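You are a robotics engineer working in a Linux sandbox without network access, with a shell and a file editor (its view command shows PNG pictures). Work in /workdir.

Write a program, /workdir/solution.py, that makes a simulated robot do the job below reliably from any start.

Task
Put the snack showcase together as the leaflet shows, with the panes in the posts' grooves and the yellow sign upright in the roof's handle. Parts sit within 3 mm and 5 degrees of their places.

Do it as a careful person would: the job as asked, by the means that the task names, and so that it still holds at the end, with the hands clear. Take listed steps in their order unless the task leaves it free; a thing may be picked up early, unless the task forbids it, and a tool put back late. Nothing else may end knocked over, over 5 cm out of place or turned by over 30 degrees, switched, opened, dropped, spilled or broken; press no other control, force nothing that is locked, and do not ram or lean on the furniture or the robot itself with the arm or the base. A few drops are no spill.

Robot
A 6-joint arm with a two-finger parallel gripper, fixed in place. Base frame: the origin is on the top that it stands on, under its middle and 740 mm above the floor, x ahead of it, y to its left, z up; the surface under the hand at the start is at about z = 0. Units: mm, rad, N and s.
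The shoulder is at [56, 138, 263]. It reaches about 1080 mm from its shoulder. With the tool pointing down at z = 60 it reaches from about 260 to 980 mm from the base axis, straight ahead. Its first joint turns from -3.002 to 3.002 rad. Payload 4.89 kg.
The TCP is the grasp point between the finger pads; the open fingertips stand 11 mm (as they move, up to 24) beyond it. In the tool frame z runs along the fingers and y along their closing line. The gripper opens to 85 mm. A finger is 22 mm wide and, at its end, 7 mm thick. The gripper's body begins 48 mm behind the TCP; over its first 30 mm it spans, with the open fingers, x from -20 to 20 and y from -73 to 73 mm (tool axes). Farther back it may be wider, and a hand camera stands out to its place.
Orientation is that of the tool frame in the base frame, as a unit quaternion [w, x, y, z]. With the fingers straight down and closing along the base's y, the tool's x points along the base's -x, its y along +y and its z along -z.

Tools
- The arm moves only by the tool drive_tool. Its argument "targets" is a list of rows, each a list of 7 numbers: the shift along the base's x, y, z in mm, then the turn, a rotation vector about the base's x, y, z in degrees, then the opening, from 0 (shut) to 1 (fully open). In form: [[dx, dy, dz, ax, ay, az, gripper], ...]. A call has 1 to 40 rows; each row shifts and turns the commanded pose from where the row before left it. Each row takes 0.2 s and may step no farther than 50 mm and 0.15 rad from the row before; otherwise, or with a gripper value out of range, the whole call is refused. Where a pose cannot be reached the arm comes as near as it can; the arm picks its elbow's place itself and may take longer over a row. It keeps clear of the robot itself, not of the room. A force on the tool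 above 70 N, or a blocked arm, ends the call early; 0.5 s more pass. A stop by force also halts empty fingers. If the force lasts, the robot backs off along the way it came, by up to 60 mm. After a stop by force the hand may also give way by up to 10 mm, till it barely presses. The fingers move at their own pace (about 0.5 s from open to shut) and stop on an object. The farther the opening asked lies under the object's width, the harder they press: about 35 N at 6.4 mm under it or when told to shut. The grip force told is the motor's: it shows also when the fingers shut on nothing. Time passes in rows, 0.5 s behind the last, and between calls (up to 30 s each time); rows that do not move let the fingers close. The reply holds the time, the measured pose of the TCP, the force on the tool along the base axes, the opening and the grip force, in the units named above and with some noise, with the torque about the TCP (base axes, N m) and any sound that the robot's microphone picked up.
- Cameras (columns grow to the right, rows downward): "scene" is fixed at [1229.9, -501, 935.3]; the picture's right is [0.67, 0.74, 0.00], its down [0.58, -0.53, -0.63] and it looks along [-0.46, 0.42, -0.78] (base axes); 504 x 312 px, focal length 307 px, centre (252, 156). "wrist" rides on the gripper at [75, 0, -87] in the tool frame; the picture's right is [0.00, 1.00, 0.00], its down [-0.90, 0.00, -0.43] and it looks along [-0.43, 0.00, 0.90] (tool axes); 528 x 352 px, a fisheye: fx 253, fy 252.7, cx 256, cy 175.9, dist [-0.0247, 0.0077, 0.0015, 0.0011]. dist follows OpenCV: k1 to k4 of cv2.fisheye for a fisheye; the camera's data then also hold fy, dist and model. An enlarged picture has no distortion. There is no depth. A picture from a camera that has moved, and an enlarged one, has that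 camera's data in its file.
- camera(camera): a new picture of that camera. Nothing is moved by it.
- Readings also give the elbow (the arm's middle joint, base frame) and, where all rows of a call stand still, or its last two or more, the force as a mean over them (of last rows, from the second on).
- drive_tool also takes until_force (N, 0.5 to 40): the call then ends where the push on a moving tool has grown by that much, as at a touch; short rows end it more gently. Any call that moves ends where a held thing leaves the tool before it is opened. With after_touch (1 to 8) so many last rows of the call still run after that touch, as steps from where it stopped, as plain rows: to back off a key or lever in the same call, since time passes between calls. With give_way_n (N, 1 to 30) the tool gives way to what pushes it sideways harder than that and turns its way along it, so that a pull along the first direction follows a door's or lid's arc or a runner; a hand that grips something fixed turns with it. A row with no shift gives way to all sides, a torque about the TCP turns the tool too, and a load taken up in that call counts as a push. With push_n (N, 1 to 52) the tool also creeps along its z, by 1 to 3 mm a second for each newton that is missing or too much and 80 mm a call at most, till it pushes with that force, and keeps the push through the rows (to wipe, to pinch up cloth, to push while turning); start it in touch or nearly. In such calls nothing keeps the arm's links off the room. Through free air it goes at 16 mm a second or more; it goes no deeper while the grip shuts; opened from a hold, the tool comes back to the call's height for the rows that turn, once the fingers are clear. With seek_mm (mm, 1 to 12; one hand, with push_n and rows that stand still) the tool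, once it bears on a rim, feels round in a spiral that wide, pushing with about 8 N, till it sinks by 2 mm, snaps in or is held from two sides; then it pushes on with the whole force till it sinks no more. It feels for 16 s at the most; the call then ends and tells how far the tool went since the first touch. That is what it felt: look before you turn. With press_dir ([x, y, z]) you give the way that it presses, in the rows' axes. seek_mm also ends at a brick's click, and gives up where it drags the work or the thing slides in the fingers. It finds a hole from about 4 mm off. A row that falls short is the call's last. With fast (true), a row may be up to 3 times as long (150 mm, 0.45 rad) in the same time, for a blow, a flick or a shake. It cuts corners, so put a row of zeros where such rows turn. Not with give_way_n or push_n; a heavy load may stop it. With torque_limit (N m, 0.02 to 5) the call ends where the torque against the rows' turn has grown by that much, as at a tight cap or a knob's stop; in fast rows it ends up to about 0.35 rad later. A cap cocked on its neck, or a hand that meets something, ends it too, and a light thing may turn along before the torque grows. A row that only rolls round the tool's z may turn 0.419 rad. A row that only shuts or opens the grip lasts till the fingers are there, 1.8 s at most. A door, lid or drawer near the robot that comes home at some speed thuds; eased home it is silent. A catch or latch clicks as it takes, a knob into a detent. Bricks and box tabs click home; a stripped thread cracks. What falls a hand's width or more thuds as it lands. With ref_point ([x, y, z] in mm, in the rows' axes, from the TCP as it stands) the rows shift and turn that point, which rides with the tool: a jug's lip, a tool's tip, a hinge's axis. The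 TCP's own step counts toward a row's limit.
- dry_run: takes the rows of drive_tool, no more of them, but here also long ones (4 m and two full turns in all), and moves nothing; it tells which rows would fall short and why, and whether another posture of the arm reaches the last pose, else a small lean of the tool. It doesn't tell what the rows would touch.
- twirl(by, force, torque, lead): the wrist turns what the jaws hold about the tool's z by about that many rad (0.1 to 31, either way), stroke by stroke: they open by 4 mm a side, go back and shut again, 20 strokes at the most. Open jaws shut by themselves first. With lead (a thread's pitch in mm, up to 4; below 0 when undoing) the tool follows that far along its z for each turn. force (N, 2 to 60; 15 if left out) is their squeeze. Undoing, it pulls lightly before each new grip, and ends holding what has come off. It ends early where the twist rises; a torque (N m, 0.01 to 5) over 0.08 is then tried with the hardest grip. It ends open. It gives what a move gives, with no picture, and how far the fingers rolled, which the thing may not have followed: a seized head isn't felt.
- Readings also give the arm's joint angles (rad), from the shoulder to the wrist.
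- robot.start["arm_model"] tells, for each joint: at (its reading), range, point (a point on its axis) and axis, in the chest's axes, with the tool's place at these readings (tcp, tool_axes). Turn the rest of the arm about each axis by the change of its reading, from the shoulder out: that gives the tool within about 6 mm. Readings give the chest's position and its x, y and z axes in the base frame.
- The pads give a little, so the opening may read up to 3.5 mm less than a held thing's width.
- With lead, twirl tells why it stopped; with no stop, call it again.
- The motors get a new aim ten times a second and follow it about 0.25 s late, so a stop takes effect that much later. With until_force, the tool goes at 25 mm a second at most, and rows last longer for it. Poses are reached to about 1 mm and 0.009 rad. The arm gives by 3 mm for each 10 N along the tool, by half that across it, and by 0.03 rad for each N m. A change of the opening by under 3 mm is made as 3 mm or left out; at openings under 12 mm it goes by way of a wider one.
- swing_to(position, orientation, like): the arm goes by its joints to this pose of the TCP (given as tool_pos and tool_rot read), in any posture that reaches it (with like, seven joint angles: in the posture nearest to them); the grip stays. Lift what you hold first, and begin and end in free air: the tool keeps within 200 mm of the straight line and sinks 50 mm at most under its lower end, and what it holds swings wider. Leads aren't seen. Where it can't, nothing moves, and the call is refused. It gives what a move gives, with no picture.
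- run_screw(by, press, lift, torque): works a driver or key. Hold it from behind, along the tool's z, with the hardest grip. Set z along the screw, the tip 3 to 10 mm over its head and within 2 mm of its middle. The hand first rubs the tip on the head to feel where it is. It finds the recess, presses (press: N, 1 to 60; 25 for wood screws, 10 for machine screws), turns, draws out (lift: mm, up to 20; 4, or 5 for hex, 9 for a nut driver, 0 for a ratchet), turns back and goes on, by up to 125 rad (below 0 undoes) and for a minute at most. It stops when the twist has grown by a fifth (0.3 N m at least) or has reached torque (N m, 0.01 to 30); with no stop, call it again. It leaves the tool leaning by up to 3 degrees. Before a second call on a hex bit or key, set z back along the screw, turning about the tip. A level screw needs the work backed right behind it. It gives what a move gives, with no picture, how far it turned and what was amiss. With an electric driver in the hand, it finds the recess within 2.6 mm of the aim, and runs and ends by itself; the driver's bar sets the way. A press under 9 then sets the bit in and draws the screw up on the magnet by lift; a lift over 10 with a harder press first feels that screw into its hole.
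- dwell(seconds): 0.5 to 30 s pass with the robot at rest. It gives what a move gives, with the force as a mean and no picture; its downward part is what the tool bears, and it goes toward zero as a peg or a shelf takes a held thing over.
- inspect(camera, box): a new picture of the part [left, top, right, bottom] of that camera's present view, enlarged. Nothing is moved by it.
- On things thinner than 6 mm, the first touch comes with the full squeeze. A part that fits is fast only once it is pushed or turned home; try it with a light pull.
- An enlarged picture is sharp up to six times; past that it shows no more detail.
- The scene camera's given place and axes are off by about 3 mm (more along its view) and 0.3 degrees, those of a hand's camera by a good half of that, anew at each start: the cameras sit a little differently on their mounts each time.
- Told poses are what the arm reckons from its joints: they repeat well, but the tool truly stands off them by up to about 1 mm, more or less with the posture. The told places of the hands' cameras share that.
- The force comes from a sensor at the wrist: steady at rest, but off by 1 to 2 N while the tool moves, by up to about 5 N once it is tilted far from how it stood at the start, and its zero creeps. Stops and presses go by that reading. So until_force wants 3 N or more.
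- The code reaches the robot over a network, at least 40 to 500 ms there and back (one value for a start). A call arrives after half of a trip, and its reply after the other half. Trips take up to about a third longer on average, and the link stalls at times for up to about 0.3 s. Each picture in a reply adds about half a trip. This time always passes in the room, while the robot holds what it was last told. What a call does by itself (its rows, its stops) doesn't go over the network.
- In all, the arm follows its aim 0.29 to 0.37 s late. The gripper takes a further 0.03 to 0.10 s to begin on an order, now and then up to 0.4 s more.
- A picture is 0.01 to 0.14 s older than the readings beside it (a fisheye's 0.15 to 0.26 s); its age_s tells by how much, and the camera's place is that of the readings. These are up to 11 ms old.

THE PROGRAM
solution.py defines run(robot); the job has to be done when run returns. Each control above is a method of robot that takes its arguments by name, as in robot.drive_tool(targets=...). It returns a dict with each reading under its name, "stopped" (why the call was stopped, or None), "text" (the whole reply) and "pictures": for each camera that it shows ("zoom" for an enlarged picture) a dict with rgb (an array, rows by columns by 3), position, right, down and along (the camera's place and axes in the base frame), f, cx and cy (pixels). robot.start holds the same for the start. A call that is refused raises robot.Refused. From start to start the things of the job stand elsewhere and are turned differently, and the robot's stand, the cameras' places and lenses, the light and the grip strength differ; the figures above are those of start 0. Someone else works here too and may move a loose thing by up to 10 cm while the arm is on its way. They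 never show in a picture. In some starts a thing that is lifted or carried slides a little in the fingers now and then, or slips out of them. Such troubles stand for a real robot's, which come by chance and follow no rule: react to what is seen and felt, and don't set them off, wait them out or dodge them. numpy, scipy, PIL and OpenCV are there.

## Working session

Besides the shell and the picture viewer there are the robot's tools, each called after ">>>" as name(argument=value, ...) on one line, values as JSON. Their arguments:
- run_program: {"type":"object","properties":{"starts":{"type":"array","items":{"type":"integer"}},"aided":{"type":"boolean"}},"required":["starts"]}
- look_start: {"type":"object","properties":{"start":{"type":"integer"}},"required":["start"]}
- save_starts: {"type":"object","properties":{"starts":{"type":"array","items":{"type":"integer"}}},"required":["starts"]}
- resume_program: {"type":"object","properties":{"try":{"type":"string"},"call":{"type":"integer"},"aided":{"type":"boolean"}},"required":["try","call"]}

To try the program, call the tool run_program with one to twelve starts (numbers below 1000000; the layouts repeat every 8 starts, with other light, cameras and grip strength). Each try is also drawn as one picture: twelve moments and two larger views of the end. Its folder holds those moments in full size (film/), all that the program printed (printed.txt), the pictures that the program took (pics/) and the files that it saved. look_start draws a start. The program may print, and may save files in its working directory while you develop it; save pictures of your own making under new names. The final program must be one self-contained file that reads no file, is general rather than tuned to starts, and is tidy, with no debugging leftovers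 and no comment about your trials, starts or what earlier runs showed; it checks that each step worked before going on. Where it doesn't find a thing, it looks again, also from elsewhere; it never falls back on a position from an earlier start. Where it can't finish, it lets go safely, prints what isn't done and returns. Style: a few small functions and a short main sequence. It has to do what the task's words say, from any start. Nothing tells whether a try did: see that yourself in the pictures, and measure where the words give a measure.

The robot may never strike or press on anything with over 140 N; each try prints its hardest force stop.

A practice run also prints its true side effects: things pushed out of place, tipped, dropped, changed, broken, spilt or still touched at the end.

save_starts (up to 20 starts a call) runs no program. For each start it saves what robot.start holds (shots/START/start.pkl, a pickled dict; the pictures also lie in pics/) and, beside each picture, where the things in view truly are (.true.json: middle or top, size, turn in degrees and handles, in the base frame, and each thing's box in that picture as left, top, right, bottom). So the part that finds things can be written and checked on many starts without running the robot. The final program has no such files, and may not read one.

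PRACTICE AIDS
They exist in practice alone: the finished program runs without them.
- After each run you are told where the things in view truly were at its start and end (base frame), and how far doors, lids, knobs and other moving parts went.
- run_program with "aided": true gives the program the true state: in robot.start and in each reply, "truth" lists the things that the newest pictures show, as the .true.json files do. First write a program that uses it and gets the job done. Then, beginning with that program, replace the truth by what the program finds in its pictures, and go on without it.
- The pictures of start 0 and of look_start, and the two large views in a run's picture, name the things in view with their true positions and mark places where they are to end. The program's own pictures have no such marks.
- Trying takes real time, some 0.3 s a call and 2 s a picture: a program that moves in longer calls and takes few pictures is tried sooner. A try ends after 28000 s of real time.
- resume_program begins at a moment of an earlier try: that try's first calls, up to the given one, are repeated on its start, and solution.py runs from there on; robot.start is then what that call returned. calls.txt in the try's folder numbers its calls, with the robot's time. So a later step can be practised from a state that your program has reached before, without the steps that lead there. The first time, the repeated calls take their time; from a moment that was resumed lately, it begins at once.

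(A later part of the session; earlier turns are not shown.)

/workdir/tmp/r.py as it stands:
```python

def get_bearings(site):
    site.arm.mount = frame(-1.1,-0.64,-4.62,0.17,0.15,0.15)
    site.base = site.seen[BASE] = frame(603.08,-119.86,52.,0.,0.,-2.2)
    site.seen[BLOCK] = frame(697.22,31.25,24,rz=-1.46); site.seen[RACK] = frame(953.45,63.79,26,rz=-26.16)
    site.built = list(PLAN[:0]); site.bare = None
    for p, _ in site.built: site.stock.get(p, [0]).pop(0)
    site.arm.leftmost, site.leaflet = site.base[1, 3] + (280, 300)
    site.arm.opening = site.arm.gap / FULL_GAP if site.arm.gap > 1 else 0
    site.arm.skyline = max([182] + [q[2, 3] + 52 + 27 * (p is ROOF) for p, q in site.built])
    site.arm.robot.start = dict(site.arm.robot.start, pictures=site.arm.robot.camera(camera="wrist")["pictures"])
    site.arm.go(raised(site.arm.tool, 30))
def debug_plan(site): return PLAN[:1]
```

```bash
cd /workdir; cat src/c_arm.py src/d_find.py
```

```text
# ---------------------------------------------------------------- the arm

def posture(tool):
    """The arm's swivel, its elbow's y and its stretch from shoulder to wrist for a pose of the tool."""
    wrist = moved(tool, (0, 0, -242)) - (60, 0, 263)
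    swivel = np.degrees(np.arctan2(wrist[1], wrist[0]) - np.arcsin(min(134 / np.hypot(*wrist[:2]), 1)))
    link = np.cross(tool[:3, 2], frame(rz=swivel)[:3, 1])
    x, _, z = moved(frame(rz=-swivel), wrist - 100 * link / np.linalg.norm(link))
    stretch = np.hypot(x, z)
    pitch = np.arctan2(x, z) - np.arccos(min((425 ** 2 + stretch ** 2 - 392 ** 2) / (850 * stretch), 1))
    return swivel, moved(frame(rz=swivel), (425 * min(np.sin(pitch), 0), 138, 0))[1], stretch


def reachable(tool):
    swivel, elbow, stretch = posture(tool)
    return FOLDED < stretch < STRETCHED and elbow < ELBOW_ROOM and abs(heading(tool) - swivel) < 172


def in_reach(tool):
    """The pose itself, or the nearest one that neither overstretches the arm nor swings its elbow to the wall."""
    outward = tool[:2, 3] / np.linalg.norm(tool[:2, 3])
    while posture(tool)[2] > STRETCHED:
        tool = frame(*-outward) @ tool
    while posture(tool)[1] > ELBOW_ROOM:
        tool = frame(*outward) @ tool
    return tool


def heading(tool):
    """The tool's yaw, counted the way round that the wrist can turn."""
    swivel = posture(tool)[0]
    return swivel + (yaw_of(tool) - swivel + 180) % 360 - 180


def path(start, end, step):
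    """Poses from start to end, about a step apart, gently begun and ended."""
    yaws = heading(start), heading(end)
    tilts = [turn_of(frame(rz=-yaw) @ pose @ inv(hand())) for yaw, pose in zip(yaws, (start, end))]
    angle = np.hypot(yaws[1] - yaws[0], np.linalg.norm(tilts[1] - tilts[0]))
    count = int(np.ceil(1.15 * max(apart(start, end) / step, angle / min(7.5, step / 4)) - 1e-3))
    for k in np.arange(1, count + 1) / count:
        share = 0.7 * k + 0.3 * k * k * (3 - 2 * k)
        place, yaw, tilt = (a + (b - a) * share for a, b in ((start[:3, 3], end[:3, 3]), yaws, tilts))
        yield in_reach(frame(*place, rz=yaw) @ frame(0, 0, 0, *tilt) @ hand())


class Arm:
    """Moves the tool to absolute poses and takes calibrated pictures."""

    def __init__(self, robot):
        self.robot, self.opening = robot, 1.0
        self.held, self.hold = None, None    # the part in the fingers and its pose in the tool's frame
        self.left_at = None                  # where the tool was when a part last left it
        self.skyline = 182.0                 # the top of the tallest thing that the hand passes over
        self.leftmost = 110.0                # how near the leaflet and the wall the hand may go to look
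        self.mount = np.eye(4)
        self.read(robot.start)

    def read(self, reply):
        w, x, y, z = reply["tool_rot"]
        self.tool = frame(*reply["tool_pos"], *Rotation.from_quat([x, y, z, w]).as_rotvec(degrees=True))
        self.force, self.moment = np.array(reply["ft_force"]), np.array(reply["moment"])
        self.gap, self.stopped = reply["finger_gap"], reply["stopped"]

    def drive(self, rows, **options):
        try:
            self.read(self.robot.drive_tool(targets=[[*map(float, row), self.opening] for row in rows], **options))
        except self.robot.Refused as refusal:
            raise Trouble(f"the move was refused ({refusal})")
        if self.held and self.gap < 1:
            self.held, self.left_at = None, self.tool
            raise Trouble("it slipped out of the fingers")

    def follow(self, poses, step, rest=0, **options):
        """Moves by way of each pose; tells whether the tool got to the last."""
        way = [self.tool]
        for pose in poses:
            for stop in path(way[-1], pose, step):
                way += [stop] if apart(way[-1], stop) < 49 else path(way[-1], stop, 20)
        way += [way[-1]] * rest
        for first in range(0, len(way) - 1, 40):
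            piece = way[first:first + 41]
            self.drive([[*(b[:3, 3] - a[:3, 3]), *turn_of(b @ inv(a))] for a, b in zip(piece, piece[1:])], **options)
            if self.stopped or apart(self.tool, piece[-1]) > 6:
                note("   short", numbers(self.tool)[:3], numbers(piece[-1])[:3]) if not self.stopped else 0
                return False
        return True

    def go(self, *poses, step=45.0, **options):
        """Through free air, by way of each pose."""
        goal = in_reach(poses[-1])
        if not self.follow(poses, step, **options) and not self.stopped and apart(self.tool, goal) < 40:
            self.follow([goal], step, **options)
        if self.stopped or apart(self.tool, goal) > 20:
            raise Trouble(f"the arm did not get there ({self.stopped or 'out of reach'})")

    def feel(self, *poses, force=5.0, step=4.0):
        """Slowly by way of each pose; tells whether the tool touched something first."""
        return not self.follow(poses, step, until_force=force)

    def settle(self, pose, points=((0, 0, 0),)):
        """Brings these points of the tool exactly to their places; a short run-up frees sticking joints."""
        for within in np.linspace(0.35, 0.9, 8):
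            errors = np.abs(moved(pose, points) - moved(self.tool, points)).max(0)
            if np.all(errors < (within, within, 1.5)):
                return
            self.follow([frame(z=6, rz=0.2) @ pose, pose], 16, rest=1, until_force=12)
            if self.stopped:
                raise Trouble("it met something on the way down")

    def grip(self, gap):
        self.opening = float(gap / FULL_GAP)
        self.drive([[0] * 6] * 2)

    def seek(self):
        """Feels round for the opening that the held part has missed."""
        self.drive([[0] * 6] * 2, push_n=9, seek_mm=4, press_dir=[0, 0, -1])

    def look(self, edges=None, margin=20):
        """A picture from the hand, enlarged round these edges if any are given."""
        if edges is None:
            picture = self.robot.camera(camera="wrist")["pictures"]["wrist"]
        else:
            whole = View(self.robot.start["pictures"]["wrist"], self.mount, self.gap, self.tool)
            points = dots(edges, 5)[0]
            seen = whole.shows(points)
            if not seen.any():
                raise Trouble("it is out of view")
            pixels, limit = whole.project(points[seen]), np.array(whole.image.shape[1::-1]) - 1
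            low = np.clip(pixels.min(0) - margin, 0, limit - 60)
            high = np.clip(pixels.max(0) + margin, low + 40, limit)
            picture = self.robot.inspect(camera="wrist", box=[int(value) for value in (*low, *high)])["pictures"]["zoom"]
        view = View(picture, self.mount, self.gap)
        self.tool = view.tool
        return view


def bulk(arm):
    """Points on the hand and its load, in the tool's frame."""
    load = [moved(arm.hold, outline(*arm.held.size[:2], z=-arm.held.size[2]))] if arm.held else []
    return dots(np.vstack([HAND, outline(22, 22, z=24), *load]), 15)[0]


def overhead(arm, tool, skyline):
    """The pose, raised if need be till the hand and its load are above the skyline."""
    return raised(tool, max(skyline + 15 - moved(tool, bulk(arm))[:, 2].min(), 0))


def travel(arm, tool, skyline=None):
    """Up, across above the skyline, and gently down to the pose."""
    if np.linalg.norm(tool[:2, 3] - arm.tool[:2, 3]) > 25 or abs(heading(tool) - heading(arm.tool)) > 15:
        arm.go(*[overhead(arm, pose, skyline or arm.skyline) for pose in (arm.tool, tool)], step=35 if arm.held else 45)
    arm.go(tool, step=20, rest=2, until_force=15)


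# ---------------------------------------------------------------- finding things

LOOKOUTS = [in_reach(hand(x, y, z, lean=lean)) for y in (-100, -260, 40)
            for x, z, lean in ((400, 430, -15), (640, 430, 0), (860, 400, 10))]


@dataclass
class Site:
    """What is known of the work place."""
    arm: Arm
    base: np.ndarray = None
    leaflet: float = 130.0                       # the y up to which the hand has room in front of the leaflet
    origin: np.ndarray = None                    # where the latest part was taken from
    bare: np.ndarray = None                      # a spot on the table that has been cleared
    blocked: list = field(default_factory=list)  # poses of the tool in which the fingers met something
    seen: dict = field(default_factory=dict)     # where things were last measured
    built: list = field(default_factory=list)    # the parts that are in, with their places
    stock: dict = field(default_factory=lambda: {part: list(spots) for part, spots in SPOTS.items()})


def box_of(part, pose, margin=1):
    return pose, part.corners.min(0) - margin, part.corners.max(0) + margin


def covers(site):
    """Boxes round the parts that can hide the base."""
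    arm = site.arm
    boxes = [box_of(part, site.base @ place) for part, place in site.built if part in (TRAY, POST)]
    return boxes + ([box_of(arm.held, arm.tool @ arm.hold)] if arm.held else [])


def face(arm, pose, distance, yaw, lean=0.0, slant=14.0):
    """Brings the camera to where it sees the pose's origin clear of the fingers."""
    tool = hand(yaw=yaw, lean=lean)
    ray = (tool @ frame(ry=-slant))[:3, 2]
    tool = frame(*(pose[:3, 3] - distance * ray - moved(tool, CAMERA[:3, 3]))) @ tool
    tool[1, 3] = min(tool[1, 3], arm.leftmost)
    travel(arm, overhead(arm, tool, arm.skyline))


def levelled(pose, height):
    return frame(*pose[:2, 3], height, rz=yaw_of(pose))


def measure(arm, edges, pose, spans, slack=(0, 0, 1.5, 0.3, 0.3, 0), **options):
    view = arm.look(moved(pose, edges), margin=12 + spans[0])
    return fit([view], edges, pose, spans, np.array(slack), **options)


def look_over(site, part, pose):
    """Measures a thing from above, leaning out from the robot's foot where it lies close to that."""
    lean, slant = (-20, 22) if pose[0, 3] < 430 else (0, 14)
    aside = 110 if part is BLOCK else 240 if site.arm.held is ROOF else 0    # to see past the posts or the roof
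    face(site.arm, pose @ frame(y=-aside), 150 + 0.65 * max(part.size[:2]), yaw_of(pose), lean, slant)
    if part is not BASE:
        return measure(site.arm, part.edges, pose, (20, 20, 0, 0, 0, 7))
    # A wide search can take a pane's top for the base's edge, so a narrow one is made too.
    return max((measure(site.arm, part.edges, pose, spans, boxes=covers(site))
                for spans in ((6, 6, 0, 0, 0, 2), (20, 20, 0, 0, 0, 7))), key=lambda result: result[1])


def candidates(view, part):
    """Rough poses of the part in a view: the clear ones from near to far, then the doubtful ones."""
    found = []
    for score, pose in spot(view, part):
        if part is RACK:
            pose = max((pose @ frame(rz=turn) for turn in (0, 90, -90, 180)), key=lambda p: sign_colour(view, p))
        try:
            score += fit([view], part.edges[:4], pose, (16, 16, 0, 0, 0, 6))[1]
        except Trouble:
            continue
        if score > 1.2:
            found.append((np.hypot(*pose[:2, 3]) if score > 1.45 else 1e4 / score, pose))
    return [pose for _, pose in sorted(found, key=lambda pair: pair[0])]


def sign_colour(view, rack):
    """How yellow it is where the sign would stand in this rack."""
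    points = moved(rack, [(x, y, 30) for x in range(-50, 51, 10) for y in range(-90, -40, 2)])
    red, green, blue = np.log(view.sample(view.project(points))).T
    return np.percentile(green - blue, 90)


def sightings(site, part):
    """Rough poses of a thing: where it was last seen, then from one lookout after another."""
    if part in site.seen:
        yield site.seen[part]
    for tool in [LOOKOUTS[part.lookout]] + LOOKOUTS:
        travel(site.arm, tool)
        yield from candidates(site.arm.look(), part)[:3]


def find(site, part):
    """The measured pose of a thing that stands on the table."""
    for rough in sightings(site, part):
        try:
            pose, support = look_over(site, part, rough)
        except Trouble:
            continue
        if support > (0.55 if part is RACK else 0.7):
            site.seen[part] = levelled(pose, part.rests)
            return site.seen[part]
    raise Trouble(f"no {part.name} is to be seen")


def see_post(site, guess):
    travel(site.arm, frame(*guess[:3, 3], rz=(yaw_of(guess) + 45) % 90 - 45) @ hand(z=45))
    guess = frame(*guess[:3, 3], rz=yaw_of(site.arm.tool))
    pose, support = measure(site.arm, POST.close_edges, guess, (14, 10, 0, 0, 0, 3), (0, 0, 1, 1, 1, 0),
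                            spacing=POST.spacing, boxes=[box_of(BASE, site.base)])
    return levelled(pose, guess[2, 3]), support


def see_sheet(site, part, guess):
    """A pane or the sign may lean a little in its slot. A pane's ends are too faint to be measured."""
    height = part.size[2]
    for aside in (-70, -35, 60):
        face(site.arm, guess @ frame(y=aside), 180, yaw_of(guess), 10)
        pose, support = measure(site.arm, part.edges, guess, (20 * (part is SIGN), 9, 0, 0, 0, 0), (0, 0, 1, 2, 0.3, 0.3))
        if support > 0.75:
            break
    along, across, _ = (inv(guess) @ pose)[:3, 3]
    return guess @ frame(along, 0, -height, rx=-np.degrees(across / height)) @ frame(z=height), support


def views_of(arm, pose, distance, edges):
    """Pictures of the edges from three sides."""
    views, yaw = [], (yaw_of(pose) + 90) % 180 - 90
    for x, y in ((0.1, -0.35), (-0.3, 0), (0.1, 0.35)):
        aim = frame(*pose[:3, 3], rz=yaw) @ frame(x * distance, y * distance)
        face(arm, aim, distance, yaw, -20 * (aim[0, 3] < 430), 8)
        views.append(arm.look(moved(pose, edges)))
    return views


def survey(site, part, guess):
    """Measures a part's whole pose."""
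    views = views_of(site.arm, guess, 140 + 0.65 * max(part.size[:2]), part.edges)
    return fit(views, part.edges, guess, (5, 5, 4, 2, 3, 2), 1.0)


def see(site, part, guess):
    """The measured pose of a part that stands about as guessed, or None if it is not there."""
    if part is POST:
        pose, support = see_post(site, guess)
    else:
        pose, support = (see_sheet if part in SHEETS else survey)(site, part, guess)
    note("see", part.name, numbers(inv(guess) @ pose), support)
    return pose if support > 0.68 else None


def locate(site, part):
    """The pose of the next part of this kind, on the table or in its holder."""
    if part not in HOLDERS:
        return find(site, part)
    holder, spots = find(site, HOLDERS[part]), site.stock[part]
    for _ in range(len(spots)):
        pose = see(site, part, holder @ spots[0])
        if pose is not None:
            return pose
        spots.append(spots.pop(0))
    raise Trouble(f"no {part.name} is to be seen")


def base_stayed(site):
    """Tells from above the next place whether the base is still where it was."""
    pose, support = fit([site.arm.look()], BASE.edges, site.base, (5, 5, 0, 0, 0, 2), np.array((0, 0, 1, 0, 0, 0)),
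                        boxes=covers(site))
    note("base", numbers(inv(site.base) @ pose), support)
    return support > 0.55 and apart(levelled(pose, BASE.rests), site.base) < 2.2


def follow_base(site):
    """Measures the base anew; the earlier, finer measurement stays unless the base has been pushed."""
    pose, support = look_over(site, BASE, site.base)
    pose = levelled(pose, BASE.rests)
    note("follow", numbers(inv(site.base) @ pose), support)
    if support > 0.88 and np.abs(moved(pose, BASE.corners) - moved(site.base, BASE.corners)).max() > 1.3:
        site.base = site.seen[BASE] = pose


def calibrate_wrist(arm, base):
    """Finds how the camera sits on its mount, from the fingers and from the base seen from three sides."""
    sights = []
    for yaw in (90, 0, -90):
        face(arm, base, 360 if yaw == 0 else 300, yaw_of(base) + yaw)
        view = arm.look(moved(base, BASE.edges))
        pose, support = fit([view], BASE.edges, base, (9, 9, 7, 0, 0, 2))
        if support < 0.7:
            raise Trouble("the base is no longer where it was")
        sights.append((view, BASE.edges, pose))
    face(arm, base, 290, yaw_of(base) - 90, slant=30)
    view = arm.look(moved(arm.tool, FINGERS * (1, 0.95, 1) + (12, 0, 0)))
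    view.hidden = []
    sights.append((view, FINGERS, fit([view], FINGERS, view.tool, (4, 4, 7, 0, 0, 0), 0.5, spacing=1.5)[0]))
    probes = [Probe(view, edges, pose, np.zeros(6), spacing=5 if edges is BASE.edges else 0.8)
              for view, edges, pose in sights]
    peaks = [probe.peaks(1.5) for probe in probes]

    def misfit(x):
        parts = [x[:3] / 4, x[3:6] / 0.4, x[9:11] / 0.1, [x[8] / 0.2]]
        for probe, (offsets, found) in zip(probes, peaks):
            probe.view.camera = probe.view.tool @ CAMERA @ frame(*x[:6])
            pose = probe.view.tool if probe is probes[-1] else base @ frame(*x[6:])
            parts.append((probe.offsets(pose) - offsets)[found] * (0.5 if probe is probes[-1] else 1))
        return np.concatenate(parts)

    best = least_squares(misfit, np.zeros(12), loss="soft_l1", f_scale=0.3).x
    arm.mount = frame(*best[:6])
    return levelled(base @ frame(*best[6:]), BASE.rests)
```

```bash
cd /workdir; cat src/e_hunt.py src/f_job.py src/z_debug.py
```

```text
# ---------------------------------------------------------------- hunting for a part that has fallen

HUNTING_GROUNDS = [frame(x, y) for y in (-230, 20) for x in (340, 600, 860)]


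def edge_distances(view):
    """For each of eight directions, how far each pixel lies from a sharp edge that runs that way."""
    (dx, dy), soft = ([cv2.Sobel(cv2.GaussianBlur(view.image, (0, 0), blur), cv2.CV_32F, *order)
                       for order in ((1, 0), (0, 1))] for blur in (0.6, 3.0))
    edges = cv2.Canny(dx.astype(np.int16), dy.astype(np.int16), 20, 45, L2gradient=True) > 0
    edges &= np.hypot(dx, dy).max(-1) > 1.7 * np.hypot(*soft).max(-1)
    slope = np.take_along_axis(np.arctan2(dy, dx), np.hypot(dx, dy).argmax(-1)[..., None], -1)[..., 0]
    maps = [cv2.distanceTransform(np.uint8(~edges | (np.abs(np.cos(slope - k * np.pi / 8)) > 0.3)), cv2.DIST_L2, 3)
            for k in range(8)]
    return np.pad(maps, ((0, 0), (1, 1), (1, 1)), constant_values=5)


def misfits(sights, rim, guesses, most):
    """How far the rim's points lie from edges, for each guess of place, yaw and two tilts."""
    turns = Rotation.from_euler("ZYX", guesses[:, 3:], degrees=True).as_matrix()
    points, total = (rim.reshape(-1, 3) @ turns.transpose(0, 2, 1) + guesses[:, None, :3]).reshape(-1, *rim.shape), 0
    for view, distances in sights:
        pixels = view.project(points)
        run = pixels[:, :, -1:] - pixels[:, :, :1]
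        direction = np.round(np.arctan2(run[..., 1], run[..., 0]) / (np.pi / 8)).astype(int) % 8
        column, row = np.moveaxis((pixels + 1.5).clip(0, np.array(distances.shape[:0:-1]) - 1).astype(int), -1, 0)
        total = total + distances[direction, row, column].clip(0, most).mean((1, 2))
    return total


def likely_poses(views, part, centre, spans):
    """Poses round the centre, level or tilted, at which the part's rim shows in all views; the best first."""
    dice, sights = np.random.default_rng(0), [(view, edge_distances(view)) for view in views]
    rim = np.linspace(*part.edges[:4].transpose(1, 0, 2), 11, axis=1)[:, 1::2]
    guesses = dice.uniform(-1, 1, (120000, 6)) * (*spans, 35, 35) + (*centre[:3, 3], yaw_of(centre), 0, 0)
    guesses[::2, 4:] = 0
    guesses[:, 2] = guesses[:, 2].clip(part.rests)
    guesses = guesses[np.argsort(misfits(sights, rim, guesses, 14))[:400]]
    for spread in np.geomspace(8, 0.3, 14):
        nudges = dice.normal(0, spread, (30, *guesses.shape)) * (dice.random((30, *guesses.shape)) < 0.5)
        tries = np.vstack([guesses[None], guesses + nudges])
        costs = misfits(sights, rim, tries.reshape(-1, 6), 2 + spread).reshape(len(tries), -1)
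        guesses, costs = tries[costs.argmin(0), np.arange(len(guesses))], costs.min(0)
    return [frame(*place, rz=yaw) @ frame(ry=pitch) @ frame(rx=roll)
            for *place, yaw, pitch, roll in guesses[np.argsort(costs)] if place[2] > part.rests - 5]


def matches(views, part, centre, spans, parted):
    """Up to six fitted poses of the part that lie `parted` (x, y, z) from each other, each with its support."""
    found = []
    for guess in likely_poses(views, part, centre, spans):
        if len(found) < 6 and all(np.any(np.abs(guess - other)[:3, 3] > parted) for other in found):
            found.append(guess)
            with suppress(Trouble):
                yield fit(views, part.edges, guess, (1, 1, 1, 1, 1, 1), 2.0)


def crispness(views, part, pose):
    """The share of the edges that stand out sharply, as a rim does and the sheen inside it does not."""
    profiles = np.vstack([Probe(view, part.edges, pose, np.zeros(6)).contrast for view in views])
    return np.mean(profiles[:, 14:-14].max(1) > 3 * np.median(profiles, 1))


def strays(site, part, centre):
    """Measured poses of the parts of this kind that lie round the centre."""
    centre, (length, width) = frame(*centre[:2, 3], part.rests + 35), part.size[:2]
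    far = views_of(site.arm, centre, 400, outline(420, 380))
    for rough, support in matches(far, part, centre, (180, 160, 55, 90), (25, 25, 200)):
        note("rough", numbers(rough), support)
        if support > 0.65:
            rough = levelled(rough, rough[2, 3] + 15)
            near = views_of(site.arm, rough, 140 + 0.65 * max(length, width), outline(length + 40, width + 40))
            for pose, support in matches(near, part, rough, (20, 20, 35, 10), (10, 10, 10)):
                note("hunt", part.name, numbers(pose), support, crispness(near, part, pose))
                if support > 0.65 and crispness(near, part, pose) > 0.68:
                    yield levelled(pose, part.rests) if pose[2, 3] < part.rests + 4.5 else pose


def post_from(arm, lying):
    """A lying post's own frame; its foot is the darker end."""
    view = arm.look(moved(lying, LYING_POST.edges))

    def brightness(pose):
        return view.sample(view.project(moved(pose, [(x, y, 0) for x in range(55, 76, 4) for y in (-7, 7)]))).mean()

    return max(lying, lying @ frame(rz=180), key=brightness) @ POST_IN_LYING


def hunt(site, part, *centres):
    """The pose of a part that lies astray, sought round these centres and then all over the table; or None."""
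    known = [site.base @ place for built, place in site.built if built is part]
    for centre in [*centres, *HUNTING_GROUNDS] if part not in SHEETS else []:
        for pose in strays(site, LYING_POST if part is POST else part, centre):
            if all(apart(pose, other) > 12 for other in known):
                return post_from(site.arm, pose) if part is POST else pose
    return None


# ---------------------------------------------------------------- picking up

def obstacles(site):
    """Boxes round the leaflet, the wall and the tall things on the table."""
    boxes = [(frame(y=site.leaflet), (0, 0, 0), (LEAFLET_END, 300, 270)),
             (frame(y=site.arm.leftmost), (0, 160, 0), (1500, 300, 2000))]
    boxes += [box_of(part, site.base @ place) for part, place in [(BASE, frame()), *site.built]]
    boxes += [box_of(holder, site.seen[holder], 4) for holder in (BLOCK, RACK)]
    return boxes + [box_of(part, site.seen[HOLDERS[part]] @ spot, np.array((8, 6, 1)))
                    for part, spots in site.stock.items() for spot in spots]


def clearance(site, points):
    """The least distance of the points from the table and the things on it."""
    gaps = [points[:, 2].min()]
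    for pose, low, high in obstacles(site):
        local = moved(inv(pose), points)
        gaps.append(np.linalg.norm(local - local.clip(low, high), axis=1).min())
    return min(gaps)


def merit(site, tool):
    """How good a pose is for the hand: within reach, clear of things, upright and facing ahead."""
    room = clearance(site, moved(tool, dots(HAND, 15)[0]))
    if room < 12 or not (reachable(tool) and reachable(tool @ frame(z=-32))):
        return -np.inf
    return min(room, 40) - 0.4 * (180 - tilt_of(tool)) - 0.2 * abs(yaw_of(tool) - 15)


def best_grasp(site, part, pose):
    """The part's pose as counted for the best way to take it, and that grasp; None if there is no way."""
    def worth(rank, tool):
        return merit(site, tool) - 9 * rank - 15 * any(apart(tool, other) < 10 for other in site.blocked)

    options = [(worth(rank, same @ grasp), same, grasp)
               for same in part.same_poses(pose) for rank, grasp in enumerate(part.grasps)]
    best, same, grasp = max(options, key=lambda option: option[0])
    return (same, grasp) if np.isfinite(best) else None


def clear_way(site, tray):
    """The shift over bare table that brings a tray within reach."""
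    travel(site.arm, LOOKOUTS[2])
    clutter = colour_maps(site.arm.look(), 10)["thing"]
    cells = moved(inv(tray), np.stack([MAP_X, MAP_Y, 0 * MAP_X], -1))
    clutter[np.all(np.abs(cells[..., :2]) < (50, 80), -1)] = 0
    rim = moved(tray, dots(outline(90, 160), 10)[0]) - (MAP_X[0, 0], MAP_Y[0, 0], 0)

    def cost(shift):
        columns, rows, _ = ((rim + np.linspace(0, 1, 8)[:, None, None] * shift) / CELL).T
        return map_coordinates(clutter, [rows, columns], order=0, cval=1).sum() + 0.05 * np.linalg.norm(shift)

    shifts = [np.array((x, y, 0)) for x in range(-240, -30, 15) for y in range(-90, 91, 15)]
    for shift in sorted(shifts, key=cost):
        if merit(site, frame(*(shift + (40, 0, 0))) @ tray @ TRAY.grasps[1]) > 0:
            return shift
    raise Trouble("a tray is out of reach")


def pull_nearer(site, tray):
    """Hooks the shut fingers into a far tray and slides it over the table."""
    arm, shift = site.arm, clear_way(site, tray)
    outward = np.degrees(np.arctan2(tray[1, 3], tray[0, 3]))
    facing = np.clip(np.degrees(np.arctan2(-shift[1], -shift[0])), outward + 12, outward + 30)
    pull = shift / np.linalg.norm(shift)
    hooks = [(inset, frame(*(tray[:3, 3] + inset * pull - (0, 0, 13))) @ hand(yaw=facing - 180, lean=lean)
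              @ frame(11, 0, -24)) for lean, inset in ((-40, 10), (-40, 18), (-46, 18))]
    inset, hook = min(hooks, key=lambda pair: max(posture(raised(pair[1], 25))[2], STRETCHED))
    arm.grip(0)
    travel(arm, raised(hook, 30))
    if not arm.feel(hook):
        arm.feel(frame(*(shift + (24 - inset) * pull)) @ hook, force=8, step=5)
    arm.go(frame(*(-8 * pull)) @ arm.tool, frame(*(-8 * pull + (0, 0, 50))) @ arm.tool, step=15)
    arm.grip(FULL_GAP)
    site.seen.pop(TRAY, None)


def take(site, part, pose):
    """Grips the part. A far tray is only drawn nearer, and a post that lies in a tight spot is taken as it lies."""
    arm = site.arm
    if pose[0, 3] < LEAFLET_END:    # the leaflet stands behind whatever lies there, and leans away from it
        site.leaflet = max(site.leaflet, moved(pose, part.corners)[:, 1].max() + 45)
    choice = best_grasp(site, part, pose)
    if choice is None and part is TRAY and pose[2, 3] == TRAY.rests:
        return pull_nearer(site, pose)
    if choice is None and part is POST and tilt_of(pose) > 45:
        return take(site, LYING_POST, pose @ inv(POST_IN_LYING))
    if choice is None:
        raise Trouble("the hand cannot get at it")
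    pose, grasp = choice
    note("grasp", part.name, numbers(pose), numbers(grasp))
    tool = pose @ grasp
    above = tool @ frame(z=min(grasp[2, 3], 0) - 30)
    arm.grip(part.gap)
    travel(arm, raised(above, 4))
    if part not in SHEETS and tilt_of(pose) < 45:
        if measure(arm, part.close_edges, pose, (2, 2, 0, 0, 0, 1), spacing=part.spacing)[1] < 0.5:
            raise Trouble("it is no longer where it was")
    arm.settle(above)
    if arm.feel(tool, force=8, step=5):
        site.blocked.append(tool)
        raise Trouble("the fingers met something")
    arm.grip(0)
    note("grab", part.name, arm.gap, arm.force)
    if arm.gap < 1:
        raise Trouble("the fingers shut on nothing")
    miss = inv(arm.tool) @ tool
    arm.held, arm.hold = part, frame(miss[0, 3], 0, miss[2, 3], ry=turn_of(miss)[1]) @ inv(grasp)
    if site.origin is None and part in HOLDERS:
        del site.stock[part][0]
    site.origin, arm.left_at = pose, None
    site.seen.pop(part, None)
    if part is TRAY and site.bare is None:
        site.bare = pose
    lift(site)


def way_out(site):
    """Poses on the table that lead the held part out from under the robot's foot plate, if it is there."""
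    part, pose = site.arm.held, site.arm.tool @ site.arm.hold
    x, y, z = moved(pose, part.corners).T
    if x.min() > PLATE_FRONT + 15 or y.max() < PLATE_SIDE - 15 or z.min() > PLATE_TOP:
        return []
    pose = raised(pose, -z.min())
    if part is not ROOF:
        return [pose, frame(PLATE_FRONT + 20 - x.min()) @ pose]
    # The roof is too long to rise between the plate and the posts, so it is turned across.
    radius = np.hypot(*ROOF.size[:2]) / 2
    x = moved(site.base, BASE.corners)[:, 0].min() - radius - 12
    y = -np.sqrt(max((PLATE_FRONT + radius) ** 2 - x ** 2, 0))
    return [pose, frame(x, y, ROOF.rests, rz=yaw_of(pose)), frame(x, y, ROOF.rests, rz=-90),
            frame(PLATE_FRONT + 40 + ROOF.size[1] / 2, y, ROOF.rests, rz=-90)]


def lift(site, height=30):
    """Lifts the held part, first bringing it out to where it can rise."""
    arm, way = site.arm, way_out(site)
    if way:
        site.origin, height = way[-1], 90
        arm.go(*[raised(pose, 20) @ inv(arm.hold) for pose in way], step=16)
    arm.go(raised(arm.tool, height), step=16)


# ---------------------------------------------------------------- putting in

def carry(site, tool):
    """Carries the load to the pose; a dish goes low if nothing tall stands by the way."""
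    arm = site.arm
    start, end = (overhead(arm, pose, TRAY_TOPS) for pose in (arm.tool, tool))
    swept = np.vstack([moved(pose, bulk(arm)) for pose in (start, *path(start, end, 30))])
    note("carry", clearance(site, swept))
    travel(arm, tool, TRAY_TOPS if arm.held in (PAN, TRAY) and clearance(site, swept) > 12 else None)


def check_hold(arm):
    """Measures anew how the part sits in the fingers, in case it has slid."""
    part = arm.held
    edges = moved(arm.hold, part.close_edges)
    view, best, shift = arm.look(moved(arm.tool, edges), 30), 0.64, np.eye(4)
    for slide, spans in ((0, (2, 0, 0, 0, 1, 0)), (9, (6, 0, 12, 0, 2, 0)), (16, (12, 0, 22, 0, 10, 0))):
        pose, support = fit([view], edges, arm.tool @ frame(z=slide), spans, np.array((0, 0.3, 0.3, 0.7, 0, 0.5)),
                            spacing=part.spacing)
        note("hold", part.name, numbers(inv(arm.tool) @ pose), support)
        if support - 0.008 * slide > best:    # a long slide needs better backing
            best, shift = support - 0.008 * slide, inv(arm.tool) @ pose
        if best > 0.8:
            break
    arm.hold = shift @ arm.hold


def height_over(arm, target):
    return (arm.tool @ arm.hold)[2, 3] - target[2, 3]


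def grip_anew(site):
    """Stands the held pane on bare table, which squares it in the fingers, and takes it again at the full depth."""
    arm, part = site.arm, site.arm.held
    foot = dots(outline(part.size[0] + 20, 20, z=-100), 15)[0]
    spots = [frame(ahead) @ frame(*site.bare[:2, 3], part.size[2], rz=yaw) for ahead in (0, 50, 100) for yaw in (0, 45, -45, 90)]
    tool = max(spots, key=lambda spot: merit(site, spot @ inv(arm.hold)) + 5 * clearance(site, moved(spot, foot))) @ inv(arm.hold)
    travel(arm, raised(tool, 75), arm.skyline + 50)    # a pane that has turned in the fingers hangs low
    arm.feel(raised(tool, -6), force=12)
    note("square", numbers(inv(tool) @ arm.tool), arm.force, arm.moment, numbers(tool @ arm.hold))
    arm.grip(14)
    arm.feel(tool, force=8)
    arm.grip(0)
    note("regrip", numbers(inv(tool) @ arm.tool), arm.force, arm.gap)


def thread_pane(arm, target, misses):
    """Leads the pane's far corner sideways into its groove, then rocks the near corner down into the other."""
    half = arm.held.size[0] / 2
    corner = frame(half, 0, -127)

    def tool(out, depth, rock):
        return target @ frame(half + out, 0, 3 - depth, ry=np.degrees(rock / half / 2)) @ inv(arm.hold @ corner)

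    out = 2.5 + 3 * misses
    arm.settle(tool(-12, -12, 38), moved(arm.hold, arm.held.corners[4:]))
    if arm.feel(tool(-12, 8, 38), tool(-8, 8, 34)) or arm.feel(tool(out - 2.5, 8, 34), force=4, step=1):
        out = (inv(target) @ arm.tool @ arm.hold @ corner)[0, 3] - half - 1
        note("side touch", out, arm.force)
    if arm.feel(tool(out, 8, 14), tool(out, 12, 0), tool(out - 2.5, 35, 0)):
        note("rock touch", numbers(inv(target) @ arm.tool @ arm.hold))
        raise Trouble("it has missed a groove")


def lower(site, place, misses):
    """Brings the held part down into its place, and makes sure that it stands on the seat."""
    arm, part = site.arm, site.arm.held
    place = max(part.same_poses(place), key=lambda same: merit(site, site.base @ same @ inv(arm.hold)))
    if misses and part in PANES:
        grip_anew(site)
    carry(site, raised(site.base @ place @ inv(arm.hold), part.sinks + 32))
    if part is not SIGN and (misses % 3 == 2 if part is ROOF else not base_stayed(site)):
        site.base = find(site, BASE)
        note("rebase", numbers(site.base))
        carry(site, raised(site.base @ place @ inv(arm.hold), part.sinks + 32))
    target = site.base @ place
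    if part in PANES:
        thread_pane(arm, target, misses)
    else:
        check_hold(arm)
        arm.settle(raised(target @ inv(arm.hold), part.sinks + 8), moved(arm.hold, part.corners[4:]))
    allowed = part.play + 9 * (misses > 1 and part in (TRAY, ROOF))    # these lie safely even when set down too high
    touched = arm.feel(raised(arm.tool, -7 - height_over(arm, target)))
    note("lower", part.name, touched, numbers(inv(target) @ arm.tool @ arm.hold), arm.force, arm.moment)
    if misses and height_over(arm, target) > allowed and part not in (TRAY, *PANES):
        arm.seek()
        touched = arm.feel(raised(arm.tool, -7 - height_over(arm, target)))
        note("seek", part.name, touched, numbers(inv(target) @ arm.tool @ arm.hold), arm.force, arm.moment)
    if not touched or height_over(arm, target) > allowed:
        raise Trouble("it does not go home")


def let_go(arm, part):
    """Opens the fingers just enough, and draws them off."""
    arm.held = None
    arm.grip(part.gap)
    arm.go(arm.tool @ frame(z=-55), step=15)
    arm.grip(FULL_GAP if part is not POST else part.gap)


def set_down(site, pose):
    """Sets the held part down at this pose."""
    arm = site.arm
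    tool = pose @ inv(arm.hold)
    travel(arm, raised(tool, 50))
    arm.feel(raised(tool, -7))
    arm.left_at = arm.tool
    let_go(arm, arm.held)


def lay_out(site):
    """Lays the held post on bare table, turned so that the hand can stand it up."""
    def worth(lying):
        return max(merit(site, same @ POST.grasps[1]) for same in POST.same_poses(lying @ POST_IN_LYING))

    set_down(site, max((frame(*site.bare[:2, 3], LYING_POST.rests, rz=yaw) for yaw in range(0, 360, 30)), key=worth))


def is_home(part, pose, target):
    middle = frame(z=-part.size[2] / 2)
    errors = [np.abs(numbers(inv(same @ middle) @ pose @ middle)) for same in part.same_poses(target)]
    return any(np.all(error < (2.5, 2.8, min(part.play, 3.6), 5, 5, 4)) for error in errors)


def whereabouts(site, part, target):
    """Where a part is: still waiting, at its place, back in its holder or astray. None if it is not to be found."""
    if site.origin is None:
        try:
            return locate(site, part)
        except Trouble:
            return hunt(site, part)
    in_holder = part in HOLDERS and abs(site.origin[2, 3] - part.rests) < 3
    for guess in [target, site.origin] if in_holder else [target]:
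        pose = see(site, part, guess)
        if pose is not None:
            return pose
    centres = [target, site.arm.left_at] if part is TRAY else [site.arm.left_at, target]
    return hunt(site, part, *[centre for centre in centres if centre is not None], site.origin)


def advance(site, part, place, misses):
    """Does the next stage of one part's way to its place; tells whether it is seen there."""
    arm = site.arm
    if arm.held is LYING_POST:
        lay_out(site)
    elif arm.held:
        lower(site, place, misses)
        let_go(arm, part)
        arm.skyline = max(arm.skyline, (site.base @ place)[2, 3] + 27 * (part is ROOF))
    else:
        # A falling part can push the base, and the roof hides it once it is in the fingers.
        if arm.left_at is not None or part is ROOF and site.origin is None:
            follow_base(site)
        pose = whereabouts(site, part, site.base @ place)
        if pose is None:
            raise (Stuck if misses >= 2 else Trouble)(f"no {part.name} is to be seen")
        if is_home(part, pose, site.base @ place):
            return True
        take(site, part, pose)
    return False


def install(site, part, place):
    """Gets one part into its place, trying again after each mishap."""
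    arm, misses = site.arm, 0
    site.origin = arm.left_at = None
    for _ in range(16):
        try:
            if advance(site, part, place, misses):
                return
            misses = 0
        except Trouble as trouble:
            print(f"{part.name}: {trouble}")
            debug_trouble(site, part, trouble)
            misses += 1
            back_off(site, part, place)
    raise Stuck(f"the {part.name} does not go in")


def back_off(site, part, place):
    arm = site.arm
    try:
        if arm.held:
            lift(site, max(part.sinks + 32 - height_over(arm, site.base @ place), 0))
        else:
            let_go(arm, part)
    except Trouble as trouble:
        print(f"{part.name}: {trouble}")


def get_bearings(site):
    """Calibrates the camera and finds the base and the two holders."""
    arm = site.arm
    for _ in range(3):
        try:
            arm.go(raised(arm.tool, 60))
            site.base = site.seen[BASE] = calibrate_wrist(arm, find(site, BASE))
            arm.leftmost, site.leaflet = site.base[1, 3] + (280, 300)
            note("mount", numbers(site.arm.mount))
            note("base", numbers(site.base))
            find(site, BLOCK)
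            find(site, RACK)
            return
        except Trouble as trouble:
            print(trouble)
    raise Stuck("the work place is not as expected")


def stand_clear(site):
    """Puts down what is still in the fingers and takes the hand away."""
    arm = site.arm
    try:
        if arm.held:
            set_down(site, site.origin)
        travel(arm, LOOKOUTS[1])
    except Trouble as trouble:
        print(trouble)


def run(robot):
    site = Site(Arm(robot))
    try:
        get_bearings(site)
        for part, place in debug_plan(site):
            install(site, part, place)
            site.built.append((part, place))
        print("the showcase is together")
    except Stuck as reason:
        print(f"{reason}; not done:", ", ".join(part.name for part, _ in PLAN[len(site.built):]))
    stand_clear(site)


# ---- development only
import builtins as _b, pickle as _pickle
np.set_printoptions(precision=2, suppress=True, linewidth=200)
_n = [0]; _t = [0, 0]
def note(*a):
    with open("log.txt", "a") as f: _b.print(f"[{_t[1]}:{_t[0]:.0f}]", *[round(float(x), 2) if isinstance(x, (float, np.floating)) else x for x in a], file=f)
def print(*a):
    note("!!", *a); _b.print(*a)
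def debug_plan(site): return PLAN[len(site.built):]
def debug_trouble(site, part, trouble):
    arm = site.arm
    note("   at", numbers(arm.tool)[:3], "gap", arm.gap, "F", arm.force, str(arm.stopped)[:90])
    arm.look(); arm.robot.camera(camera="scene")
_read = Arm.read
def _logged(self, reply):
    _read(self, reply); _t[0] = reply["t"]
    if self.stopped and "changed by as much" not in self.stopped or "thud" in reply.get("text", "") or (self.held and self.gap < 1): note("   reply:", reply["text"][:600].replace("\n", " | "))
Arm.read = _logged
_Arm_init = Arm.__init__
class _Count:
    def __init__(self, robot): self._r = robot; self.start = robot.start; self.Refused = robot.Refused
    def __getattr__(self, name):
        def call(**k):
            _t[1] += 1
            return getattr(self._r, name)(**k)
        return call
Arm.__init__ = lambda self, robot: _Arm_init(self, _Count(robot))
_fit = fit
def fit(views, edges, pose, spans, *a, **k):
    out = _fit(views, edges, pose, spans, *a, **k)
    if "dist" not in views[0].lens:
        _n[0] += 1
        note(f"  fit{_n[0]} n={len(edges)}", out[0][:3, 3], round(yaw_of(out[0]), 2), "d", numbers(inv(pose) @ out[0]), f"sup {out[1]:.2f}")
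        v = views[0]
        im = cv2.resize(np.ascontiguousarray(v.lens["rgb"][:, :, ::-1]), None, fx=1.5, fy=1.5, interpolation=cv2.INTER_CUBIC)
        P = moved(out[0], dots(edges, k.get("spacing", 5.0))[0]); P = P[v.shows(P, k.get("boxes", ()))]
        for u in v.project(P):
            cv2.circle(im, tuple(int(round(c * 16)) for c in ((u + .5) * 1.5 - .5)), 16, (255, 0, 255), -1, cv2.LINE_AA, 4)
        cv2.imwrite(f"fit{_n[0]:03d}.jpg", im, [cv2.IMWRITE_JPEG_QUALITY, 80])
    return out
```

```bash
cd /workdir; ls runs | tail -30; cat ev.py lg.py res.py sub.py; cat dev.py
```

```text
025_start57
025_start58
025_start59
026_start59
027_start60
027_start61
027_start62
027_start63
027_start64
027_start65
027_start66
027_start67
028_start64
029_start68
029_start69
029_start70
029_start71
029_start72
029_start73
029_start74
029_start75
030_start72
031_start76
031_start77
031_start78
031_start79
031_start80
031_start81
031_start82
031_start83
import sys,re
# ev.py RUN pattern [a b] : compact log lines
d=sys.argv[1]; a,b=(int(sys.argv[3]),int(sys.argv[4])) if len(sys.argv)>3 else (0,9999)
for l in open(f'/workdir/runs/{d}/log.txt'):
    m=re.match(r'\[(\d+):',l)
    if m and a<=int(m[1])<=b and re.search(sys.argv[2],l):
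        l=re.sub(r' +',' ',l.strip()); l=re.sub(r'tool_rot.*?ft_force','F',l); l=re.sub(r'joint angles.*','',l); l=re.sub(r'(\d+\.\d)\d+',r'\1',l) if 'sup' not in l and len(sys.argv)>5 else l
        print(l[:170])
import sys,re
d,a,b=sys.argv[1],int(sys.argv[2]),int(sys.argv[3]); w=int(sys.argv[4]) if len(sys.argv)>4 else 140
for l in open(f'runs/{d}/log.txt'):
    m=re.match(r'\[(\d+):',l)
    if m and a<=int(m[1])<=b: print(re.sub(r'\s+',' ',l)[:w])
"""res.py RUN nbuilt [python lines] -> tmp/r.py : restores the site for resume_program"""
import sys,re
d='runs/'+sys.argv[1]; L=open(d+'/log.txt').read(); n=int(sys.argv[2])
g=lambda pat:','.join(re.search(pat,L)[1].split()[:6])
fits=lambda k:[m for m in re.findall(r'fit\d+ n=%d \[(.*?)\] (\S+) d.*sup (\S+)'%k,L) if float(m[2])>0.55]
def pose(k,z):
    m=[m for m in fits(k) if abs(float(m[0].split()[2])-z)<5][0]; x,y,_=m[0].split(); return f'frame({x},{y},{z},rz={m[1]})'
bare=re.search(r'grasp tray \[(.*?)\]',L)
open('tmp/r.py','w').write(f'''
def get_bearings(site):
    site.arm.mount = frame({g(r'mount \[(.*?)\]')})
    site.base = site.seen[BASE] = frame({g(r'base \[(.*?)\]')})
    site.seen[BLOCK] = {pose(4,24)}; site.seen[RACK] = {pose(14,26)}
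    site.built = list(PLAN[:{n}]); site.bare = {'frame('+','.join(bare[1].split())+')' if bare else None}
    for p, _ in site.built: site.stock.get(p, [0]).pop(0)
    site.arm.leftmost, site.leaflet = site.base[1, 3] + (280, 300)
    site.arm.opening = site.arm.gap / FULL_GAP if site.arm.gap > 1 else 0
    site.arm.skyline = max([182] + [q[2, 3] + 52 + 27 * (p is ROOF) for p, q in site.built])
    site.arm.robot.start = dict(site.arm.robot.start, pictures=site.arm.robot.camera(camera="wrist")["pictures"])
    site.arm.go(raised(site.arm.tool, 30))
''')
def sub(path, old, new):
    path='/workdir/src/'+path
    s=open(path).read(); assert s.count(old)==1,(path,old,s.count(old)); open(path,'w').write(s.replace(old,new))
def between(path, a, b, new):
    path='/workdir/src/'+path
    s=open(path).read(); i=s.index(a); j=s.index(b,i) if b else len(s); open(path,'w').write(s[:i]+new+s[j:])
import sys; sys.path.insert(0,'.')
for _f in ('a_geom','a_parts','b_vision','c_arm','d_find','e_hunt','f_job'): exec(open(f'src/{_f}.py').read())
import devtools as dv, json, time
np.set_printoptions(precision=2,suppress=True,linewidth=200)
def truth(s):
    T={}
    for k in range(s%8,16,8):
      for c in ('scene','wrist'):
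        for t in json.load(open(f'shots/{k}/pics/000_{c}.true.json'))['things']:
            if t['centre'] not in [u['centre'] for u in T.get(t['name'],[])]: T.setdefault(t['name'],[]).append(t)
    return T
def V(path,mount=np.eye(4),gap=85.3):
    return View(dv.pk(path)[0] if path.endswith('pkl') else dv.load(path),mount,gap)
def overlay(v,edges,pose,sc=2,im=None,col=(255,0,255),boxes=()):
    if im is None: im=cv2.resize(v.lens['rgb'],None,fx=sc,fy=sc,interpolation=cv2.INTER_CUBIC)
    P=moved(pose,dots(edges,3)[0]); P=P[v.shows(P,boxes)]
    for u in v.project(P): cv2.circle(im,tuple(int(round(c*16)) for c in ((u+.5)*sc-.5)),16,col,-1,cv2.LINE_AA,4)
    return im
import glob,re
def runinfo(d):
    L=open(d+'/log.txt').read()
    return frame(*map(float,re.search(r'mount \[(.*?)\]',L)[1].split()[:6])), frame(*map(float,re.search(r'base \[(.*?)\]',L)[1].split()))

def note(*a): pass
def pic_at(d,pos,zoom=True):
    """the picture(s) of run d taken nearest to this camera position"""
    fs=sorted(glob.glob(f'{d}/pics/*_{"zoom" if zoom else "wrist"}.json')); return [f[:-5]+'.png' for f in fs if np.linalg.norm(np.array(json.load(open(f))['position'])-pos)<1]
def pic_of_fit(d,n):
    """the picture under fitNNN.jpg, by likeness"""
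    ref=cv2.imread(f'{d}/fit{n:03d}.jpg'); best=None
    for f in glob.glob(f'{d}/pics/*_zoom.png'):
        im=cv2.imread(f)
        if abs(im.shape[0]*1.5-ref.shape[0])>1 or abs(im.shape[1]*1.5-ref.shape[1])>1: continue
        e=np.abs(cv2.resize(ref,im.shape[1::-1],interpolation=cv2.INTER_AREA).astype(int)-im).mean()
        if best is None or e<best[0]: best=(e,f)
    return best[1]
def pic_of_call(d,n):
    """the picture that call n of run d took"""
    calls=[int(l.split()[0]) for l in open(f'{d}/calls.txt') if l.split()[-1] in ('camera','inspect')]
    fs=[f for f in sorted(glob.glob(f'{d}/pics/*.png')) if not f.split('/')[-1].startswith('000')]
    return fs[calls.index(n)]
```

```bash
cd /workdir; for r in 029_start69 031_start77 031_start83 027_start61; do echo == $r; grep -nE "grasp (long|short)|grab (long|short)|slipped|reply:|   at" runs/$r/log.txt | cut -c1-420 | head -14; done; ls runs/031_start77; tail -3 runs/031_start77/calls.txt
```

```text
== 029_start69
111:[297:491] grasp short pane [936.53 -13.45 132.94  -1.79  -0.21  13.66] [  0.   0. -15.   0. 165.   0.]
112:[304:505] grab short pane 4.1 [ 0.7 -0.9  2. ]
121:[327:552] grasp short pane [930.72  11.3  132.95   1.62   0.19  13.67] [  0.   0. -15.   0. 165.   0.]
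122:[334:566] grab short pane 4.1 [0.  0.4 0.9]
131:[355:609] grasp long pane [921.03  50.65 132.94  -1.74  -0.21  13.65] [  0.   0. -15.   0. 165.   0.]
132:[361:622] grab long pane 4.1 [0.7 0.4 0.2]
134:[363:625]    reply: t: 625.4 | tool_pos: [906.5, 45.1, 309.7] | tool_rot: [0.132, -0.118, 0.984, -0.002] | ft_force: [0.5, 0.3, -0.1] | moment: [-0.04, 0.04, 0.0] | finger_gap: 0.0 | gripper_force: 27.6 | joint angles: [-0.122, 0.745, 0.0, 0.972, 1.976, 1.511, -0.354] | elbow: [347.0, -27.8, 574.9] | joints allow a turn about the tool's z of: [3.316, -2.618] | chest position: [-0.0, -0.1, 263.1] | chest axes: [[1
135:[363:625] !! long pane: it slipped out of the fingers
136:[363:625]    at [906.5  45.1 309.7] gap 0.0 F [ 0.5  0.3 -0.1] stopped in row 7: the held thing left the tool; the commanded pose is now the measured one
149:[389:654]    at [922.11 113.43 223.05] gap 85.3 F [-0.1 -0.2  0.4] None
== 031_start77
111:[310:538] grasp short pane [936.45 -15.51 132.94  -1.81  -0.22  13.71] [  0.   0. -15.   0. 165.   0.]
112:[316:551] grab short pane 3.9 [-1.3 -1.9  1.4]
121:[338:597] grasp short pane [928.63  16.81 132.93  -1.89  -0.23  13.7 ] [  0.   0. -15.   0. 165.   0.]
122:[344:610] grab short pane 3.9 [-1.4 -1.9  1.1]
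131:[366:657] grasp long pane [920.71  48.93 132.94  -1.75  -0.21  13.7 ] [  0.   0. -15.   0. 165.   0.]
132:[372:670] grab long pane 3.9 [-1.5 -2.6  1. ]
134:[374:673]    reply: t: 673.4 | tool_pos: [920.5, 48.0, 298.6] | tool_rot: [0.132, -0.12, 0.984, 0.0] | ft_force: [-1.1, -2.2, 0.8] | moment: [0.33, -0.12, 0.05] | finger_gap: 0.0 | gripper_force: 21.8 | joint angles: [-0.117, 0.794, 0.0, 0.916, 1.967, 1.51, -0.353] | elbow: [362.2, -29.1, 561.0] | joints allow a turn about the tool's z of: [3.316, -2.618] | chest position: [0.0, 0.1, 263.1] | chest axes: [[1.0, 0
135:[374:673] !! long pane: it slipped out of the fingers
136:[374:673]    at [920.5  48.  298.6] gap 0.0 F [-1.1 -2.2  0.8] stopped in row 6: the held thing left the tool; the commanded pose is now the measured one
149:[400:703]    at [921.04 110.81 223.36] gap 85.1 F [-1.4 -1.3  1.1] None
== 031_start83
110:[296:460] grasp short pane [944.1   21.35 132.94  -1.7    0.47 -30.58] [  0.   0. -15.   0. 165.   0.]
111:[302:472] grab short pane 4.0 [-0.2 -0.5  0.7]
113:[304:474]    reply: t: 474.4 | tool_pos: [943.4, 21.1, 250.6] | tool_rot: [0.12, 0.259, 0.957, -0.049] | ft_force: [0.1, -0.3, 0.5] | moment: [0.07, 0.01, -0.01] | finger_gap: 0.0 | gripper_force: 34.5 | joint angles: [-0.091, 0.925, 0.0, 0.789, 1.937, 1.709, 0.422] | elbow: [399.0, -24.1, 519.0] | joints allow a turn about the tool's z of: [2.618, -3.491] | chest position: [0.1, -0.1, 263.1] | chest axes: [[1.0,
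114:[304:474] !! short pane: it slipped out of the fingers
115:[304:474]    at [943.4  21.1 250.6] gap 0.0 F [ 0.1 -0.3  0.5] stopped in row 4: the held thing left the tool; the commanded pose is now the measured one
125:[325:500] grasp short pane [943.98  21.14 132.95  -1.6    0.44 -30.58] [  0.   0. -15.   0. 165.   0.]
126:[332:514] grab short pane 4.0 [ 0.2 -0.5  1.2]
135:[358:566] grasp short pane [960.57  49.59 132.95  -1.58   0.43 -30.56] [  0.   0. -15.   0. 165.   0.]
136:[364:578] grab short pane 4.0 [ 0.1 -0.3  0.9]
145:[385:623] grasp long pane [977.34  78.51 132.95  -1.61   0.44 -30.37] [  0.   0. -15.   0. 165.   0.]
146:[392:636] grab long pane 4.0 [0.2 0.1 2.4]
155:[412:676] grasp long pane [994.33 106.84 132.95  -1.61   0.44 -30.36] [  0.   0. -15.   0. 165.   0.]
156:[419:690] grab long pane 4.0 [0.  0.5 1.5]
== 027_start61
14:[33:68]    reply: t: 67.5 | tool_pos: [289.2, -17.3, 62.3] | tool_rot: [-0.172, 0.001, 0.985, -0.001] | ft_force: [0.1, -0.5, -0.5] | moment: [0.05, 0.03, -0.03] | finger_gap: 0.0 | gripper_force: 14.6 | joint angles: [-0.499, 0.105, 0.0, 2.667, 2.466, 1.735, -0.473] | elbow: [102.7, -15.0, 686.0] | joints allow a turn about the tool's z of: [3.491, -2.443] | chest position: [0.1, -0.0, 262.9] | chest axes: [[1.0,
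15:[33:68] !! water pan: it slipped out of the fingers
16:[33:68]    at [289.2 -17.3  62.3] gap 0.0 F [ 0.1 -0.5 -0.5] stopped in row 3: the held thing left the tool; the commanded pose is now the measured one
124:[281:534] grasp short pane [936.87 -15.97 132.95  -1.6   -0.19  13.35] [  0.   0. -15.   0. 165.   0.]
125:[288:549] grab short pane 4.0 [0.2 0.3 0.7]
134:[310:602] grasp short pane [929.17  16.27 132.94  -1.76  -0.21  13.38] [  0.   0. -15.   0. 165.   0.]
135:[317:616] grab short pane 4.0 [0.1 0.5 1.1]
144:[340:670] grasp long pane [921.76  48.38 132.94  -1.77  -0.21  13.35] [  0.   0. -15.   0. 165.   0.]
145:[347:684] grab long pane 4.0 [0.2 0.6 1. ]
154:[366:728] grasp long pane [913.91  80.5  132.94  -1.81  -0.21  13.35] [  0.   0. -15.   0. 165.   0.]
155:[372:741] grab long pane 4.0 [0.6 0.4 1. ]
183:[434:876]    at [ 594.9 -151.5  264. ] gap 2.7 F [0.3 0.  0.4] stopped in row 5: the force on the tool changed by as much as was asked; the commanded pos
calls.txt
film
film.png
fit001.jpg
fit002.jpg
fit003.jpg
fit004.jpg
fit005.jpg
fit006.jpg
fit007.jpg
fit008.jpg
fit009.jpg
fit010.jpg
fit011.jpg
fit012.jpg
fit013.jpg
fit014.jpg
fit015.jpg
fit016.jpg
fit017.jpg
fit018.jpg
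fit019.jpg
fit020.jpg
fit021.jpg
fit022.jpg
fit023.jpg
fit024.jpg
fit025.jpg
fit026.jpg
fit027.jpg
fit028.jpg
fit029.jpg
fit030.jpg
fit031.jpg
fit032.jpg
fit033.jpg
fit034.jpg
fit035.jpg
fit036.jpg
fit037.jpg
fit038.jpg
fit039.jpg
fit040.jpg
fit041.jpg
fit042.jpg
fit043.jpg
fit044.jpg
fit045.jpg
fit046.jpg
fit047.jpg
fit048.jpg
fit049.jpg
fit050.jpg
fit051.jpg
fit052.jpg
fit053.jpg
fit054.jpg
fit055.jpg
fit056.jpg
fit057.jpg
fit058.jpg
fit059.jpg
fit060.jpg
fit061.jpg
fit062.jpg
fit063.jpg
fit064.jpg
fit065.jpg
fit066.jpg
fit067.jpg
fit068.jpg
fit069.jpg
log.txt
pics
printed.txt
solution.py
426 734.2 s inspect
427 737.4 s drive_tool
428 738.8 s drive_tool
```

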